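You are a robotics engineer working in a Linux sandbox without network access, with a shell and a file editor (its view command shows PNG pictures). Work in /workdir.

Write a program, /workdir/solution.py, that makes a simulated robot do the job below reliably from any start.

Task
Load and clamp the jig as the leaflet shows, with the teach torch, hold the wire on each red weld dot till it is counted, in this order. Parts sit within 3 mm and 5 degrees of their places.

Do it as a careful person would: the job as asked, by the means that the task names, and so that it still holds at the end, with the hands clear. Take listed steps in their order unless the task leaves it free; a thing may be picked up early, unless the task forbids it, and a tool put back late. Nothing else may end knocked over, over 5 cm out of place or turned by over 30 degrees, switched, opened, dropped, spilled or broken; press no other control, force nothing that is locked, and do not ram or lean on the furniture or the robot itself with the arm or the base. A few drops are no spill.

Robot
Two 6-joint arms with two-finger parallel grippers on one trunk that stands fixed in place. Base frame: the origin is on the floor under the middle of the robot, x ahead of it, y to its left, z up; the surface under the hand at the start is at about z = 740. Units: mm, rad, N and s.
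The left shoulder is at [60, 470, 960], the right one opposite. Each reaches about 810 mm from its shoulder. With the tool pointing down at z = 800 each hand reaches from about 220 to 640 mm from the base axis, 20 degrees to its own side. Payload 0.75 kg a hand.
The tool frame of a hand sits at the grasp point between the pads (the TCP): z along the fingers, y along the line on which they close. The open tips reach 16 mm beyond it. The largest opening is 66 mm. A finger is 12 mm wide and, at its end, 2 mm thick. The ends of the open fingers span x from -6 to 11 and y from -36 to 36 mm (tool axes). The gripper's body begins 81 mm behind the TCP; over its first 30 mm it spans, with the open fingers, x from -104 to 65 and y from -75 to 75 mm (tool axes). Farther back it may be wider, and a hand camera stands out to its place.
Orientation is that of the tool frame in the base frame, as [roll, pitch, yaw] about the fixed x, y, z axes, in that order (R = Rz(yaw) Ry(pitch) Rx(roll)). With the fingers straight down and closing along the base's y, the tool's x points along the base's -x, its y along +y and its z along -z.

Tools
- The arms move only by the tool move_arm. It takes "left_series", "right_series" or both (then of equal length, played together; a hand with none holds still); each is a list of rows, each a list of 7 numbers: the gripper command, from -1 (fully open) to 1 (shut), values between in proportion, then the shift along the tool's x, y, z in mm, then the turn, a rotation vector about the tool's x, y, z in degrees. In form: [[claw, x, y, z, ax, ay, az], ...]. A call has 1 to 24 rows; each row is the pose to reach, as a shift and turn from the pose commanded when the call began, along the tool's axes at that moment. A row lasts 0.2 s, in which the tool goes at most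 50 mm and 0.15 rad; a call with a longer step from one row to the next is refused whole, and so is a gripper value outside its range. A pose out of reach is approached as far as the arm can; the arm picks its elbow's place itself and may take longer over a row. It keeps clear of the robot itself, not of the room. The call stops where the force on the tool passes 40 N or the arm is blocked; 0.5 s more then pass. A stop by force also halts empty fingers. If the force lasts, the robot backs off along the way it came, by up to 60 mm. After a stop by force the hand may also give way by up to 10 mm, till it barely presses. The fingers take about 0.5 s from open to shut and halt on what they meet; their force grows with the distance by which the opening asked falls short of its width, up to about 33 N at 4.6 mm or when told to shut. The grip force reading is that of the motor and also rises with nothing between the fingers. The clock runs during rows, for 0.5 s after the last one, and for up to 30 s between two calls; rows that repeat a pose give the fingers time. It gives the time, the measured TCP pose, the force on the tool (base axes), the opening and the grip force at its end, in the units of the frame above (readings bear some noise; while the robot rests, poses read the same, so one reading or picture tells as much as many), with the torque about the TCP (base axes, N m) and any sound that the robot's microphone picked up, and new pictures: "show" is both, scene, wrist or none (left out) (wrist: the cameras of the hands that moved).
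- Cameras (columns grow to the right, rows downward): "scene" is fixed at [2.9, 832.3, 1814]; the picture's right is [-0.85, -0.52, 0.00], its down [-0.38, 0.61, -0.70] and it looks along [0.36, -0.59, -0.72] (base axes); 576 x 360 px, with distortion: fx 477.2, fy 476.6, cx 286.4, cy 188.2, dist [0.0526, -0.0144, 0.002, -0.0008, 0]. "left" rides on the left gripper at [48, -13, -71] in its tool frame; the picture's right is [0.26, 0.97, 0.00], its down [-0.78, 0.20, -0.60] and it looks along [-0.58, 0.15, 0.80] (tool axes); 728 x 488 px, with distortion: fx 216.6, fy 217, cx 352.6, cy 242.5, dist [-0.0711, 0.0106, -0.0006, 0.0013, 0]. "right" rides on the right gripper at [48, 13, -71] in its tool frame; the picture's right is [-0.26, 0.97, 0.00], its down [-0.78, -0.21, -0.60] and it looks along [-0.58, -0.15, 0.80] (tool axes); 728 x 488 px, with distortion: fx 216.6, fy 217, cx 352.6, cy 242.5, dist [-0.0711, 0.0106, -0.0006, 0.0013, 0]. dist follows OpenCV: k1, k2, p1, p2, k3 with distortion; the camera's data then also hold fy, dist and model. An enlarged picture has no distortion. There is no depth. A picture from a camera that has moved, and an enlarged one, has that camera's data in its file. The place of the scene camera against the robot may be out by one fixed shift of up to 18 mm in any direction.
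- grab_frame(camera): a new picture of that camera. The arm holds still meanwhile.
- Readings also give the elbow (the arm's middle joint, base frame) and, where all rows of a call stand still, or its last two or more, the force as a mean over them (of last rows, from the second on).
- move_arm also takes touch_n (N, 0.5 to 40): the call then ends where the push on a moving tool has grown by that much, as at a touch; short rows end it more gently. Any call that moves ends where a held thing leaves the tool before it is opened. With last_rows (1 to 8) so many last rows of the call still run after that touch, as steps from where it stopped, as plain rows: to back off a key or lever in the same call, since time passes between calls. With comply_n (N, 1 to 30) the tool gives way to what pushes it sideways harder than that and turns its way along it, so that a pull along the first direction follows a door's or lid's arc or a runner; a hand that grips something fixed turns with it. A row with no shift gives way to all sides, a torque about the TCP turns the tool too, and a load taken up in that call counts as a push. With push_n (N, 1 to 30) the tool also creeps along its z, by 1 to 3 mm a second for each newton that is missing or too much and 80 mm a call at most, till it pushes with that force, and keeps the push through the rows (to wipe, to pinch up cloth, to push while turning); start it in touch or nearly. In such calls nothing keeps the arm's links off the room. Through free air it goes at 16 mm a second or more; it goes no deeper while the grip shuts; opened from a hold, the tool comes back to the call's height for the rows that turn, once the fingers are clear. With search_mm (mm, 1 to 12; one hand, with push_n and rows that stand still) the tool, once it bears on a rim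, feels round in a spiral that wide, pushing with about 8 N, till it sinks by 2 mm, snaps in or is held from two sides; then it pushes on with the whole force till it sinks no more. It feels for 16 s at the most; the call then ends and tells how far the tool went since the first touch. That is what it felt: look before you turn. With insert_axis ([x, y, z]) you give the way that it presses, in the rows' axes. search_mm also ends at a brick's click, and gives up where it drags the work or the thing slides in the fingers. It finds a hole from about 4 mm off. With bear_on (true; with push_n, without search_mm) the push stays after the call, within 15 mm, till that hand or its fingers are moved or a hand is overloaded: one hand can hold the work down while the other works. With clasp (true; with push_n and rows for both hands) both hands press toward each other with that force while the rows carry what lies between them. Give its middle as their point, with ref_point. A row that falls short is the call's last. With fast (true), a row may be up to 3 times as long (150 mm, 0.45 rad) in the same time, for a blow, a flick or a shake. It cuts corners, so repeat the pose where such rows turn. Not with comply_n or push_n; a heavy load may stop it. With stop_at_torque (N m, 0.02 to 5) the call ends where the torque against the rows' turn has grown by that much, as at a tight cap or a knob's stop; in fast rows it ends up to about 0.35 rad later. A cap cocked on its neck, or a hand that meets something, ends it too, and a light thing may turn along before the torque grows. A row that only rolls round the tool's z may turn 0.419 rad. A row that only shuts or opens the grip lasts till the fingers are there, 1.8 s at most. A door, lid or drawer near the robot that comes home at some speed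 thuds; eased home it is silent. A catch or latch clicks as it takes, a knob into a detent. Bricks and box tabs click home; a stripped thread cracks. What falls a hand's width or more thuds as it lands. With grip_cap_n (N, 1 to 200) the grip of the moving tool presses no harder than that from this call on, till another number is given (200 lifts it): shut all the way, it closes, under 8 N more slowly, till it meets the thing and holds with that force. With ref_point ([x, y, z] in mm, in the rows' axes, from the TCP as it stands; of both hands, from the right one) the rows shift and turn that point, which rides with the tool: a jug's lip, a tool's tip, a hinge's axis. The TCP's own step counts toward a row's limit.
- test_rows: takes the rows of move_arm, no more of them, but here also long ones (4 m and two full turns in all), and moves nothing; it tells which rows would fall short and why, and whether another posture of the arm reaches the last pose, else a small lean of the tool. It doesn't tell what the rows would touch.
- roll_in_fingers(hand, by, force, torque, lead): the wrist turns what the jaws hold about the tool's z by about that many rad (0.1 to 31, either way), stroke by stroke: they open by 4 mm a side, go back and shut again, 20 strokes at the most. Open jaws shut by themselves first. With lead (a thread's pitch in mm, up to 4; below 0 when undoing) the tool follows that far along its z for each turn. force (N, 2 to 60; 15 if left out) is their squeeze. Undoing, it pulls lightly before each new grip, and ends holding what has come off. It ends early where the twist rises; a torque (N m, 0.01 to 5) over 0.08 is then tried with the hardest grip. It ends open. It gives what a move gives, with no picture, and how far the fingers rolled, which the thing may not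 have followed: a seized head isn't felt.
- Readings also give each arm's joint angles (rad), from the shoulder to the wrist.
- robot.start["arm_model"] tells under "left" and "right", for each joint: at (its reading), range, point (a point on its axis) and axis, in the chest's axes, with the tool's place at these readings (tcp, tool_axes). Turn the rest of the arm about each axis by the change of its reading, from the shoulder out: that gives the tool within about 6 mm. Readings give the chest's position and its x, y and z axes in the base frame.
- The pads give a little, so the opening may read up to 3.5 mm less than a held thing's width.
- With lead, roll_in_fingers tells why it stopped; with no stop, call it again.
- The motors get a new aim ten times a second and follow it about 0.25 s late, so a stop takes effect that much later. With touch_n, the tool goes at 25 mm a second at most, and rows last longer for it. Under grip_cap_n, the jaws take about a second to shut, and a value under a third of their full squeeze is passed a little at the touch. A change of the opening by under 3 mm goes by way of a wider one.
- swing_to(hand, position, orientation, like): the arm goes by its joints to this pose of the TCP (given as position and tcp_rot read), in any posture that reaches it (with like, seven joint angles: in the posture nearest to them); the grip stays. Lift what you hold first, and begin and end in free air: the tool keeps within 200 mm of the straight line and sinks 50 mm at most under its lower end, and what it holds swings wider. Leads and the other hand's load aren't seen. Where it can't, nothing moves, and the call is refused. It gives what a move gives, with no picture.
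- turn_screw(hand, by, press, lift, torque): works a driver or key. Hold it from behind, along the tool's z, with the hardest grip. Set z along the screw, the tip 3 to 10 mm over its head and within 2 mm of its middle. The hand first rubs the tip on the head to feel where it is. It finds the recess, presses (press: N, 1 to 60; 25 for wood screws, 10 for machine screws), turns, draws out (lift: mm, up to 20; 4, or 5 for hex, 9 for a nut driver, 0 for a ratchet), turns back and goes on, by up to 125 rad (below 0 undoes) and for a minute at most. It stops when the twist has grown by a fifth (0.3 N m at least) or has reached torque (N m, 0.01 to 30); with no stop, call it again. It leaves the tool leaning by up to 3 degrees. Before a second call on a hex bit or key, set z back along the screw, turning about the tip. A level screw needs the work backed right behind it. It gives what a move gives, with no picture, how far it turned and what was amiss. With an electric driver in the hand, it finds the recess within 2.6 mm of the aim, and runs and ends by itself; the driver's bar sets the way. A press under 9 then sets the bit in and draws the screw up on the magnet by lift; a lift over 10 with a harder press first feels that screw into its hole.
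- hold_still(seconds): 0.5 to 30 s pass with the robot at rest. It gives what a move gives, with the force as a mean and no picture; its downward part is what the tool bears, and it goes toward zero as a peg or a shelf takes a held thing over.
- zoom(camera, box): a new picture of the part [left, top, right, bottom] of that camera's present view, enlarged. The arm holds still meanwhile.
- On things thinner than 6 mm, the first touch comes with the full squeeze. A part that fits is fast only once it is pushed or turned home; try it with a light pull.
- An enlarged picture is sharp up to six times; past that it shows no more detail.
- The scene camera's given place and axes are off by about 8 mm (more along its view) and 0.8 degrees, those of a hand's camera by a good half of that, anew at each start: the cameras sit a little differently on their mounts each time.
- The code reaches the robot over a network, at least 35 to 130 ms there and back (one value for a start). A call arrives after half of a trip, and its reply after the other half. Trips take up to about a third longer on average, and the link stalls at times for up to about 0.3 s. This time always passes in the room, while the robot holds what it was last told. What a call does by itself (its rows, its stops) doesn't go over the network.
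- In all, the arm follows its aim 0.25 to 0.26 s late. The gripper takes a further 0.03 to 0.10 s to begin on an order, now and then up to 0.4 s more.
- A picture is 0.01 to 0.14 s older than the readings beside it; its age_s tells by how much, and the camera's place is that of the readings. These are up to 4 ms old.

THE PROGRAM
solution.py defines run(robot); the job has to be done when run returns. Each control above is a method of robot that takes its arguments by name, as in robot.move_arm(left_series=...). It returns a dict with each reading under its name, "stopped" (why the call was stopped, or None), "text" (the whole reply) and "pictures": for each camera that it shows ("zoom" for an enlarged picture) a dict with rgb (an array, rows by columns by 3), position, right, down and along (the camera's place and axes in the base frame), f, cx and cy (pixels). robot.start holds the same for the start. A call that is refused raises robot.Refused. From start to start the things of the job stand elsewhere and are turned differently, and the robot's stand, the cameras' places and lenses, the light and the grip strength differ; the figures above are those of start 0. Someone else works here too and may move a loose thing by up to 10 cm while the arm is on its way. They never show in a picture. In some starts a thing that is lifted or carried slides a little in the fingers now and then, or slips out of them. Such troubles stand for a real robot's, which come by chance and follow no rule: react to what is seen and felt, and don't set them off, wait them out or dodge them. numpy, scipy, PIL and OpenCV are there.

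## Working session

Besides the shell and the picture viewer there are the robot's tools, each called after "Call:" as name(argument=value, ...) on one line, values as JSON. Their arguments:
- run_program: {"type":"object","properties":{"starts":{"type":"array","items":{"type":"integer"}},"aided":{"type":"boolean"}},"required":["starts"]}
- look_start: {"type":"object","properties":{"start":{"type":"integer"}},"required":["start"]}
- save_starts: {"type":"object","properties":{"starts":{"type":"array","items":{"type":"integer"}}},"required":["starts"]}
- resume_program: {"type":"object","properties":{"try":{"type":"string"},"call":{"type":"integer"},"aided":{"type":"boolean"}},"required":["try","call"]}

Start 0 reads:
time: 0.0
left_position: [286.0, 50.7, 1052.4]
left_tcp_rot: [3.131, -0.005, -3.141]
left_contact_force: [0.3, -0.1, -0.3]
left_wrist_torque: [0.08, 0.0, 0.01]
left_opening: 66.0
left_grasp_force: 0.1
left_joint angles: [1.077, 0.443, 0.0, 0.972, 0.0, 1.738, 1.075]
left_elbow: [145.9, 308.9, 1206.1]
right_position: [320.6, -317.9, 1099.8]
right_tcp_rot: [-3.135, -0.007, -3.14]
right_contact_force: [0.4, 0.7, -0.7]
right_wrist_torque: [0.01, 0.0, -0.01]
right_opening: 66.0
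right_grasp_force: 0.0
right_joint angles: [0.529, -0.178, 0.0, 1.637, -0.002, 1.693, 0.527]
right_elbow: [64.8, -466.7, 1266.1]
chest position: [0.0, 0.1, 960.1]
chest axes: [[1.0, 0.0, 0.0], [0.0, 1.0, 0.0], [0.0, 0.0, 1.0]]
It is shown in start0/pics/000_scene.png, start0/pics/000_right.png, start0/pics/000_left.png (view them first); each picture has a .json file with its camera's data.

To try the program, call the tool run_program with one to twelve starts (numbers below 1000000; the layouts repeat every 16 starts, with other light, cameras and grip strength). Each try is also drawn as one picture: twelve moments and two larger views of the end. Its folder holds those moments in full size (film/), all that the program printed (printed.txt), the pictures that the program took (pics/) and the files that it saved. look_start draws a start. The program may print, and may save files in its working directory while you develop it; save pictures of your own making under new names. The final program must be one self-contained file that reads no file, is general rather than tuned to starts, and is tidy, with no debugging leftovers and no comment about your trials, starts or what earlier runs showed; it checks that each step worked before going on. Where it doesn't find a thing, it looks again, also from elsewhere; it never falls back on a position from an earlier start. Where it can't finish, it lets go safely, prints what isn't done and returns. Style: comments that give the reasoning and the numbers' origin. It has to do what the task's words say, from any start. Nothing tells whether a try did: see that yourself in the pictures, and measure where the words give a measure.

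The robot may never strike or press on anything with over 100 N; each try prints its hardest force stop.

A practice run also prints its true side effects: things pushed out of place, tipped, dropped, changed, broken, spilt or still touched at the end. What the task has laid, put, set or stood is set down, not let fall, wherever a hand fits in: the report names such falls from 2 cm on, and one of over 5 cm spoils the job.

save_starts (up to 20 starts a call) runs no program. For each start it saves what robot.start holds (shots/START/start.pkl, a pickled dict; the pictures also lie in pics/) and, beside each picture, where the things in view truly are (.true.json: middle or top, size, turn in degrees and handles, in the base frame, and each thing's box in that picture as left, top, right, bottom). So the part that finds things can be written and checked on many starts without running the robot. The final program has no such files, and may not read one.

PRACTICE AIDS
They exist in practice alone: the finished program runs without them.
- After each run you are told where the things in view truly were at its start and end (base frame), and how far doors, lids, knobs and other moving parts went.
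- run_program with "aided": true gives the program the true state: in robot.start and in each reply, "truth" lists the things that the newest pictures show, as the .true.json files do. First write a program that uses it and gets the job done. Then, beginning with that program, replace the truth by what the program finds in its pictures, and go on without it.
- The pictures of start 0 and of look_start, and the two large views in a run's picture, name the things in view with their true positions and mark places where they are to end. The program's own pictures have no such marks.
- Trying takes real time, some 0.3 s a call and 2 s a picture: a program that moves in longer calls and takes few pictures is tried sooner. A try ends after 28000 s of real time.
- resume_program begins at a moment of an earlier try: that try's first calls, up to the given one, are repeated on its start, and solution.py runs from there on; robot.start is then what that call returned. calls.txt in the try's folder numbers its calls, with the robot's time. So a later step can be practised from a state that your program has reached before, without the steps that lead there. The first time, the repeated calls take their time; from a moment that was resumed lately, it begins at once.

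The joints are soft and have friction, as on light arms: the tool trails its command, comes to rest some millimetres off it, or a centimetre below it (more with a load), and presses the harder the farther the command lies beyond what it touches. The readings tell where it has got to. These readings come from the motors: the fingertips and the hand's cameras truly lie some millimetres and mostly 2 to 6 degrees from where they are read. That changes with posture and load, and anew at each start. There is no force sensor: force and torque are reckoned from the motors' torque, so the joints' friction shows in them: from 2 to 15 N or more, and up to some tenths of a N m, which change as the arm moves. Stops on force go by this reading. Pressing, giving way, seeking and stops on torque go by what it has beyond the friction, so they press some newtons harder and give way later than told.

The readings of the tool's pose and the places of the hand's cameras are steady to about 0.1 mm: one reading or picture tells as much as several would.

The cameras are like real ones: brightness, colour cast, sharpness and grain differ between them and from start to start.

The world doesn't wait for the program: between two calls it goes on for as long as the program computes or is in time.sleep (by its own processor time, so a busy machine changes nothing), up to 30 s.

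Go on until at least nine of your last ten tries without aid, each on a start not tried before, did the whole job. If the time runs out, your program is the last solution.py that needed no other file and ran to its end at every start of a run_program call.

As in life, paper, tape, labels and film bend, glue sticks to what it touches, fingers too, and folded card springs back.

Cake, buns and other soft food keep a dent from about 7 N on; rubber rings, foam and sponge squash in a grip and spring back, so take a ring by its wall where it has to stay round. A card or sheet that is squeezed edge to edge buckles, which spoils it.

```bash
cd /workdir; ls -laR . | head -100; cat start0/pics/*.json
```

```text
.:
total 16
drwxr-xr-x  4 agent agent 4096 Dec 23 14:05 .
drwxr-xr-x 22 root  root  4096 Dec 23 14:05 ..
drwxr-xr-x  2 agent agent 4096 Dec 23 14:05 pics
drwxr-xr-x  3 agent agent 4096 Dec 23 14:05 start0

./pics:
total 8
drwxr-xr-x 2 agent agent 4096 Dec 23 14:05 .
drwxr-xr-x 4 agent agent 4096 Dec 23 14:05 ..

./start0:
total 12
drwxr-xr-x 3 agent agent 4096 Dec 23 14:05 .
drwxr-xr-x 4 agent agent 4096 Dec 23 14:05 ..
drwxr-xr-x 2 agent agent 4096 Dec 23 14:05 pics

./start0/pics:
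total 1340
drwxr-xr-x 2 agent agent   4096 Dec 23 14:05 .
drwxr-xr-x 3 agent agent   4096 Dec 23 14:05 ..
-rw-r--r-- 1 agent agent    274 Jan  1  1970 000_left.json
-rw-r--r-- 1 agent agent 537709 Jan  1  1970 000_left.png
-rw-r--r-- 1 agent agent    274 Jan  1  1970 000_right.json
-rw-r--r-- 1 agent agent 466779 Jan  1  1970 000_right.png
-rw-r--r-- 1 agent agent    272 Jan  1  1970 000_scene.json
-rw-r--r-- 1 agent agent 343924 Jan  1  1970 000_scene.png
{"position": [238.2, 37.2, 1124.5], "right": [-0.2561, 0.9666, 0.0122], "down": [0.7776, 0.1985, 0.5966], "along": [0.5743, 0.1623, -0.8024], "f": 216.6, "cx": 352.6, "cy": 242.5, "fy": 217.0, "dist": [-0.0711, 0.0106, -0.0006, 0.0013, 0], "model": "radial", "age_s": 0.043}{"position": [273.5, -304.5, 1171.4], "right": [0.2533, 0.9674, -0.0068], "down": [0.7792, -0.2, 0.594], "along": [0.5733, -0.1558, -0.8044], "f": 216.6, "cx": 352.6, "cy": 242.5, "fy": 217.0, "dist": [-0.0711, 0.0106, -0.0006, 0.0013, 0], "model": "radial", "age_s": 0.039}{"position": [2.9, 832.3, 1814.0], "right": [-0.8512, -0.5248, 0.0], "down": [-0.3772, 0.6118, -0.6953], "along": [0.3649, -0.5919, -0.7187], "f": 477.2, "cx": 286.4, "cy": 188.2, "fy": 476.6, "dist": [0.0526, -0.0144, 0.002, -0.0008, 0], "model": "radial", "age_s": 0.09}
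```

View /workdir/start0/pics/000_scene.png

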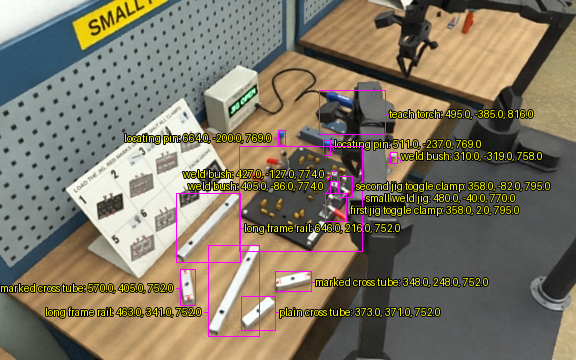

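View /workdir/start0/pics/000_right.png

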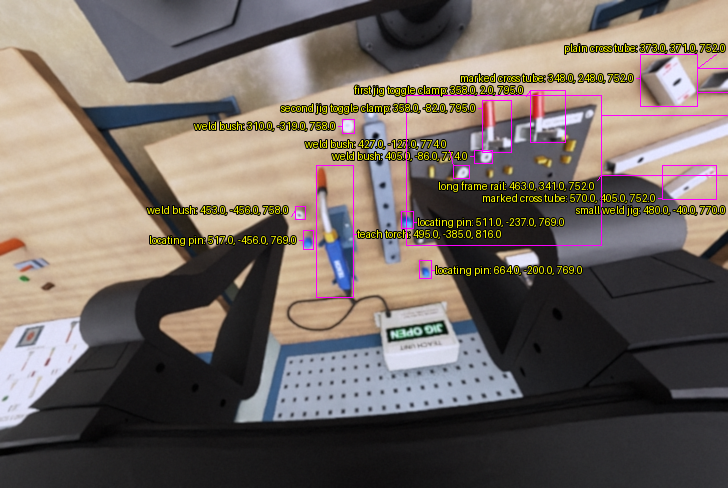

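View /workdir/start0/pics/000_left.png

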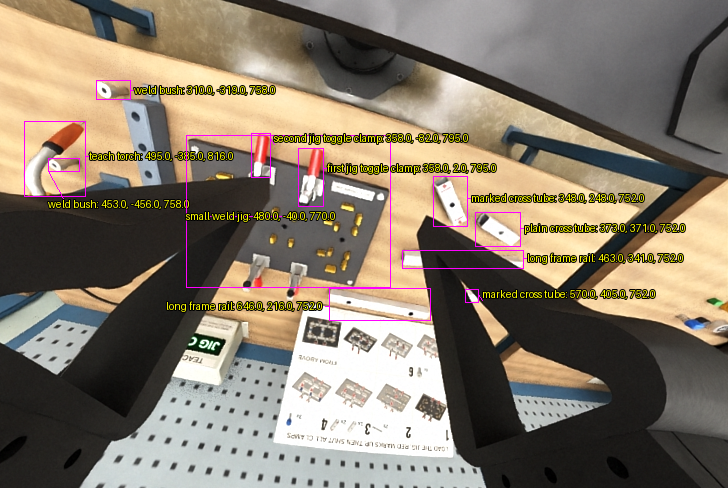

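Call:
save_starts(starts=[0,1,2,3,4,5,6,7,8,9,10,11,12,13,14,15])

```text
shots/0: start.pkl, pics/000_scene.true.json, pics/000_right.true.json, pics/000_left.true.json
shots/1: start.pkl, pics/000_scene.true.json, pics/000_right.true.json, pics/000_left.true.json
shots/2: start.pkl, pics/000_scene.true.json, pics/000_right.true.json, pics/000_left.true.json
shots/3: start.pkl, pics/000_scene.true.json, pics/000_right.true.json, pics/000_left.true.json
shots/4: start.pkl, pics/000_scene.true.json, pics/000_right.true.json, pics/000_left.true.json
shots/5: start.pkl, pics/000_scene.true.json, pics/000_right.true.json, pics/000_left.true.json
shots/6: start.pkl, pics/000_scene.true.json, pics/000_right.true.json, pics/000_left.true.json
shots/7: start.pkl, pics/000_scene.true.json, pics/000_right.true.json, pics/000_left.true.json
shots/8: start.pkl, pics/000_scene.true.json, pics/000_right.true.json, pics/000_left.true.json
shots/9: start.pkl, pics/000_scene.true.json, pics/000_right.true.json, pics/000_left.true.json
shots/10: start.pkl, pics/000_scene.true.json, pics/000_right.true.json, pics/000_left.true.json
shots/11: start.pkl, pics/000_scene.true.json, pics/000_right.true.json, pics/000_left.true.json
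shots/12: start.pkl, pics/000_scene.true.json, pics/000_right.true.json, pics/000_left.true.json
shots/13: start.pkl, pics/000_scene.true.json, pics/000_right.true.json, pics/000_left.true.json
shots/14: start.pkl, pics/000_scene.true.json, pics/000_right.true.json, pics/000_left.true.json
shots/15: start.pkl, pics/000_scene.true.json, pics/000_right.true.json, pics/000_left.true.json
```

```bash
cd /workdir; ls -R shots | head -40; cat shots/0/pics/*.true.json; nproc; free -g; python3 -c "import cv2, scipy, numpy; print(cv2.__version__, scipy.__version__, numpy.__version__)"; pip list 2>/dev/null
```

```text
shots:
0
1
10
11
12
13
14
15
2
3
4
5
6
7
8
9

shots/0:
pics
start.pkl

shots/0/pics:
000_left.json
000_left.png
000_left.true.json
000_right.json
000_right.png
000_right.true.json
000_scene.json
000_scene.png
000_scene.true.json

shots/1:
pics
start.pkl

shots/1/pics:
000_left.json
000_left.png
{"time_s": 0.0, "things": [{"name": "long frame rail", "centre": [646.0, 216.0, 752.0], "size": [260.0, 25.0, 25.0], "yaw": -90.0, "tilt": 0, "foot_top_z": [740.0, 765.0], "box": [329, 288, 430, 320]}, {"name": "long frame rail", "centre": [463.0, 341.0, 752.0], "size": [260.0, 25.0, 25.0], "yaw": -78.0, "tilt": 0, "foot_top_z": [740.0, 765.0], "box": [402, 250, 523, 268]}, {"name": "marked cross tube", "centre": [348.0, 248.0, 752.0], "size": [89.0, 25.0, 25.0], "yaw": 48.0, "tilt": 0, "foot_top_z": [740.0, 765.0], "box": [433, 176, 467, 226]}, {"name": "plain cross tube", "centre": [373.0, 371.0, 752.0], "size": [89.0, 25.0, 25.0], "yaw": 76.0, "tilt": 0, "foot_top_z": [740.0, 765.0], "box": [475, 212, 520, 246]}, {"name": "marked cross tube", "centre": [570.0, 405.0, 752.0], "size": [89.0, 25.0, 25.0], "yaw": -43.0, "tilt": 0, "foot_top_z": [740.0, 765.0], "box": [465, 289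, 478, 302]}, {"name": "weld bush", "centre": [405.0, -86.0, 774.0], "size": [20.0, 20.0, 36.0], "yaw": 90.0, "tilt": 0, "foot_top_z": [756.0, 792.0]}, {"name": "weld bush", "centre": [453.0, -456.0, 758.0], "size": [20.0, 20.0, 36.0], "yaw": 53.0, "tilt": 0, "foot_top_z": [740.0, 776.0], "box": [48, 158, 79, 171]}, {"name": "weld bush", "centre": [427.0, -127.0, 774.0], "size": [20.0, 20.0, 36.0], "yaw": -12.0, "tilt": 0, "foot_top_z": [756.0, 792.0]}, {"name": "weld bush", "centre": [310.0, -319.0, 758.0], "size": [20.0, 20.0, 36.0], "yaw": 92.0, "tilt": 0, "foot_top_z": [740.0, 776.0], "box": [96, 80, 130, 99]}, {"name": "locating pin", "centre": [517.0, -456.0, 769.0], "size": [20.0, 20.0, 58.0], "yaw": -117.0, "tilt": 0, "foot_top_z": [740.0, 798.0]}, {"name": "locating pin", "centre": [664.0, -200.0, 769.0], "size": [20.0, 20.0, 58.0], "yaw": -30.0, "tilt": 0, "foot_top_z": [740.0, 798.0]}, {"name": "locating pin", "centre": [511.0, -237.0, 769.0], "size": [20.0, 20.0, 58.0], "yaw": -41.0, "tilt": 0, "foot_top_z": [740.0, 798.0]}, {"name": "teach torch", "centre": [495.0, -385.0, 816.0], "size": [257.0, 28.0, 114.0], "yaw": -180.0, "tilt": 0, "foot_top_z": [759.0, 873.0], "handles": [[520.0, -385.0, 858.0]], "box": [24, 121, 85, 196]}, {"name": "small weld jig", "centre": [480.0, -40.0, 770.0], "size": [350.0, 244.0, 60.0], "yaw": -90.0, "tilt": 0, "foot_top_z": [740.0, 800.0], "box": [186, 135, 390, 287]}, {"name": "first jig toggle clamp", "centre": [358.0, 2.0, 795.0], "handles": [[336.0, 2.0, 778.0]], "moves": "turns", "axis": [0.0, -1.0, 0.0], "pivot": [382.0, 2.0, 792.0], "now": 100.0, "shut_open": [0.0, 100.0], "box": [298, 148, 323, 206]}, {"name": "second jig toggle clamp", "centre": [358.0, -82.0, 795.0], "handles": [[336.0, -82.0, 778.0]], "moves": "turns",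 "axis": [0.0, -1.0, 0.0], "pivot": [382.0, -82.0, 792.0], "now": 100.0, "shut_open": [0.0, 100.0], "box": [251, 133, 270, 177]}]}{"time_s": 0.0, "things": [{"name": "long frame rail", "centre": [646.0, 216.0, 752.0], "size": [260.0, 25.0, 25.0], "yaw": -90.0, "tilt": 0, "foot_top_z": [740.0, 765.0]}, {"name": "long frame rail", "centre": [463.0, 341.0, 752.0], "size": [260.0, 25.0, 25.0], "yaw": -78.0, "tilt": 0, "foot_top_z": [740.0, 765.0], "box": [601, 115, 733, 175]}, {"name": "marked cross tube", "centre": [348.0, 248.0, 752.0], "size": [89.0, 25.0, 25.0], "yaw": 48.0, "tilt": 0, "foot_top_z": [740.0, 765.0], "box": [640, 54, 697, 106]}, {"name": "plain cross tube", "centre": [373.0, 371.0, 752.0], "size": [89.0, 25.0, 25.0], "yaw": 76.0, "tilt": 0, "foot_top_z": [740.0, 765.0], "box": [697, 68, 736, 92]}, {"name": "marked cross tube", "centre": [570.0, 405.0, 752.0], "size": [89.0, 25.0, 25.0], "yaw": -43.0, "tilt": 0, "foot_top_z": [740.0, 765.0], "box": [662, 165, 716, 199]}, {"name": "weld bush", "centre": [405.0, -86.0, 774.0], "size": [20.0, 20.0, 36.0], "yaw": 90.0, "tilt": 0, "foot_top_z": [756.0, 792.0], "box": [474, 150, 492, 163]}, {"name": "weld bush", "centre": [453.0, -456.0, 758.0], "size": [20.0, 20.0, 36.0], "yaw": 53.0, "tilt": 0, "foot_top_z": [740.0, 776.0], "box": [295, 206, 305, 219]}, {"name": "weld bush", "centre": [427.0, -127.0, 774.0], "size": [20.0, 20.0, 36.0], "yaw": -12.0, "tilt": 0, "foot_top_z": [756.0, 792.0], "box": [453, 165, 469, 178]}, {"name": "weld bush", "centre": [310.0, -319.0, 758.0], "size": [20.0, 20.0, 36.0], "yaw": 92.0, "tilt": 0, "foot_top_z": [740.0, 776.0], "box": [342, 119, 354, 133]}, {"name": "locating pin", "centre": [517.0, -456.0, 769.0], "size": [20.0, 20.0, 58.0], "yaw": -117.0, "tilt": 0, "foot_top_z": [740.0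, 798.0], "box": [303, 230, 313, 249]}, {"name": "locating pin", "centre": [664.0, -200.0, 769.0], "size": [20.0, 20.0, 58.0], "yaw": -30.0, "tilt": 0, "foot_top_z": [740.0, 798.0], "box": [419, 260, 431, 278]}, {"name": "locating pin", "centre": [511.0, -237.0, 769.0], "size": [20.0, 20.0, 58.0], "yaw": -41.0, "tilt": 0, "foot_top_z": [740.0, 798.0], "box": [401, 211, 413, 228]}, {"name": "teach torch", "centre": [495.0, -385.0, 816.0], "size": [257.0, 28.0, 114.0], "yaw": -180.0, "tilt": 0, "foot_top_z": [759.0, 873.0], "handles": [[520.0, -385.0, 858.0]], "box": [316, 165, 353, 297]}, {"name": "small weld jig", "centre": [480.0, -40.0, 770.0], "size": [350.0, 244.0, 60.0], "yaw": -90.0, "tilt": 0, "foot_top_z": [740.0, 800.0], "box": [406, 95, 601, 245]}, {"name": "first jig toggle clamp", "centre": [358.0, 2.0, 795.0], "handles": [[336.0, 2.0, 778.0]], "moves": "turns", "axis": [0.0, -1.0, 0.0], "pivot": [382.0, 2.0, 792.0], "now": 100.0, "shut_open": [0.0, 100.0], "box": [530, 90, 565, 142]}, {"name": "second jig toggle clamp", "centre": [358.0, -82.0, 795.0], "handles": [[336.0, -82.0, 778.0]], "moves": "turns", "axis": [0.0, -1.0, 0.0], "pivot": [382.0, -82.0, 792.0], "now": 100.0, "shut_open": [0.0, 100.0], "box": [482, 100, 511, 152]}]}{"time_s": 0.0, "things": [{"name": "long frame rail", "centre": [646.0, 216.0, 752.0], "size": [260.0, 25.0, 25.0], "yaw": -90.0, "tilt": 0, "foot_top_z": [740.0, 765.0], "box": [176, 193, 240, 262]}, {"name": "long frame rail", "centre": [463.0, 341.0, 752.0], "size": [260.0, 25.0, 25.0], "yaw": -78.0, "tilt": 0, "foot_top_z": [740.0, 765.0], "box": [208, 245, 259, 336]}, {"name": "marked cross tube", "centre": [348.0, 248.0, 752.0], "size": [89.0, 25.0, 25.0], "yaw": 48.0, "tilt": 0, "foot_top_z": [740.0, 765.0], "box": [275, 271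, 311, 291]}, {"name": "plain cross tube", "centre": [373.0, 371.0, 752.0], "size": [89.0, 25.0, 25.0], "yaw": 76.0, "tilt": 0, "foot_top_z": [740.0, 765.0], "box": [241, 296, 275, 330]}, {"name": "marked cross tube", "centre": [570.0, 405.0, 752.0], "size": [89.0, 25.0, 25.0], "yaw": -43.0, "tilt": 0, "foot_top_z": [740.0, 765.0], "box": [180, 269, 195, 305]}, {"name": "weld bush", "centre": [405.0, -86.0, 774.0], "size": [20.0, 20.0, 36.0], "yaw": 90.0, "tilt": 0, "foot_top_z": [756.0, 792.0], "box": [330, 181, 338, 193]}, {"name": "weld bush", "centre": [453.0, -456.0, 758.0], "size": [20.0, 20.0, 36.0], "yaw": 53.0, "tilt": 0, "foot_top_z": [740.0, 776.0]}, {"name": "weld bush", "centre": [427.0, -127.0, 774.0], "size": [20.0, 20.0, 36.0], "yaw": -12.0, "tilt": 0, "foot_top_z": [756.0, 792.0], "box": [331, 171, 337, 181]}, {"name": "weld bush", "centre": [310.0, -319.0, 758.0], "size": [20.0, 20.0, 36.0], "yaw": 92.0, "tilt": 0, "foot_top_z": [740.0, 776.0], "box": [390, 152, 397, 163]}, {"name": "locating pin", "centre": [517.0, -456.0, 769.0], "size": [20.0, 20.0, 58.0], "yaw": -117.0, "tilt": 0, "foot_top_z": [740.0, 798.0]}, {"name": "locating pin", "centre": [664.0, -200.0, 769.0], "size": [20.0, 20.0, 58.0], "yaw": -30.0, "tilt": 0, "foot_top_z": [740.0, 798.0], "box": [278, 130, 285, 145]}, {"name": "locating pin", "centre": [511.0, -237.0, 769.0], "size": [20.0, 20.0, 58.0], "yaw": -41.0, "tilt": 0, "foot_top_z": [740.0, 798.0], "box": [323, 140, 330, 155]}, {"name": "teach torch", "centre": [495.0, -385.0, 816.0], "size": [257.0, 28.0, 114.0], "yaw": -180.0, "tilt": 0, "foot_top_z": [759.0, 873.0], "handles": [[520.0, -385.0, 858.0]], "box": [319, 90, 385, 134]}, {"name": "small weld jig", "centre": [480.0, -40.0, 770.0], "size": [350.0, 244.0, 60.0], "yaw":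 -90.0, "tilt": 0, "foot_top_z": [740.0, 800.0], "box": [239, 146, 362, 251]}, {"name": "first jig toggle clamp", "centre": [358.0, 2.0, 795.0], "handles": [[336.0, 2.0, 778.0]], "moves": "turns", "axis": [0.0, -1.0, 0.0], "pivot": [382.0, 2.0, 792.0], "now": 100.0, "shut_open": [0.0, 100.0], "box": [325, 193, 346, 221]}, {"name": "second jig toggle clamp", "centre": [358.0, -82.0, 795.0], "handles": [[336.0, -82.0, 778.0]], "moves": "turns", "axis": [0.0, -1.0, 0.0], "pivot": [382.0, -82.0, 792.0], "now": 100.0, "shut_open": [0.0, 100.0], "box": [339, 176, 352, 197]}]}2
               total        used        free      shared  buff/cache   available
Mem:               3           0           3           0           0           3
Swap:              0           0           0
4.12.0 1.16.1 2.3.5
```

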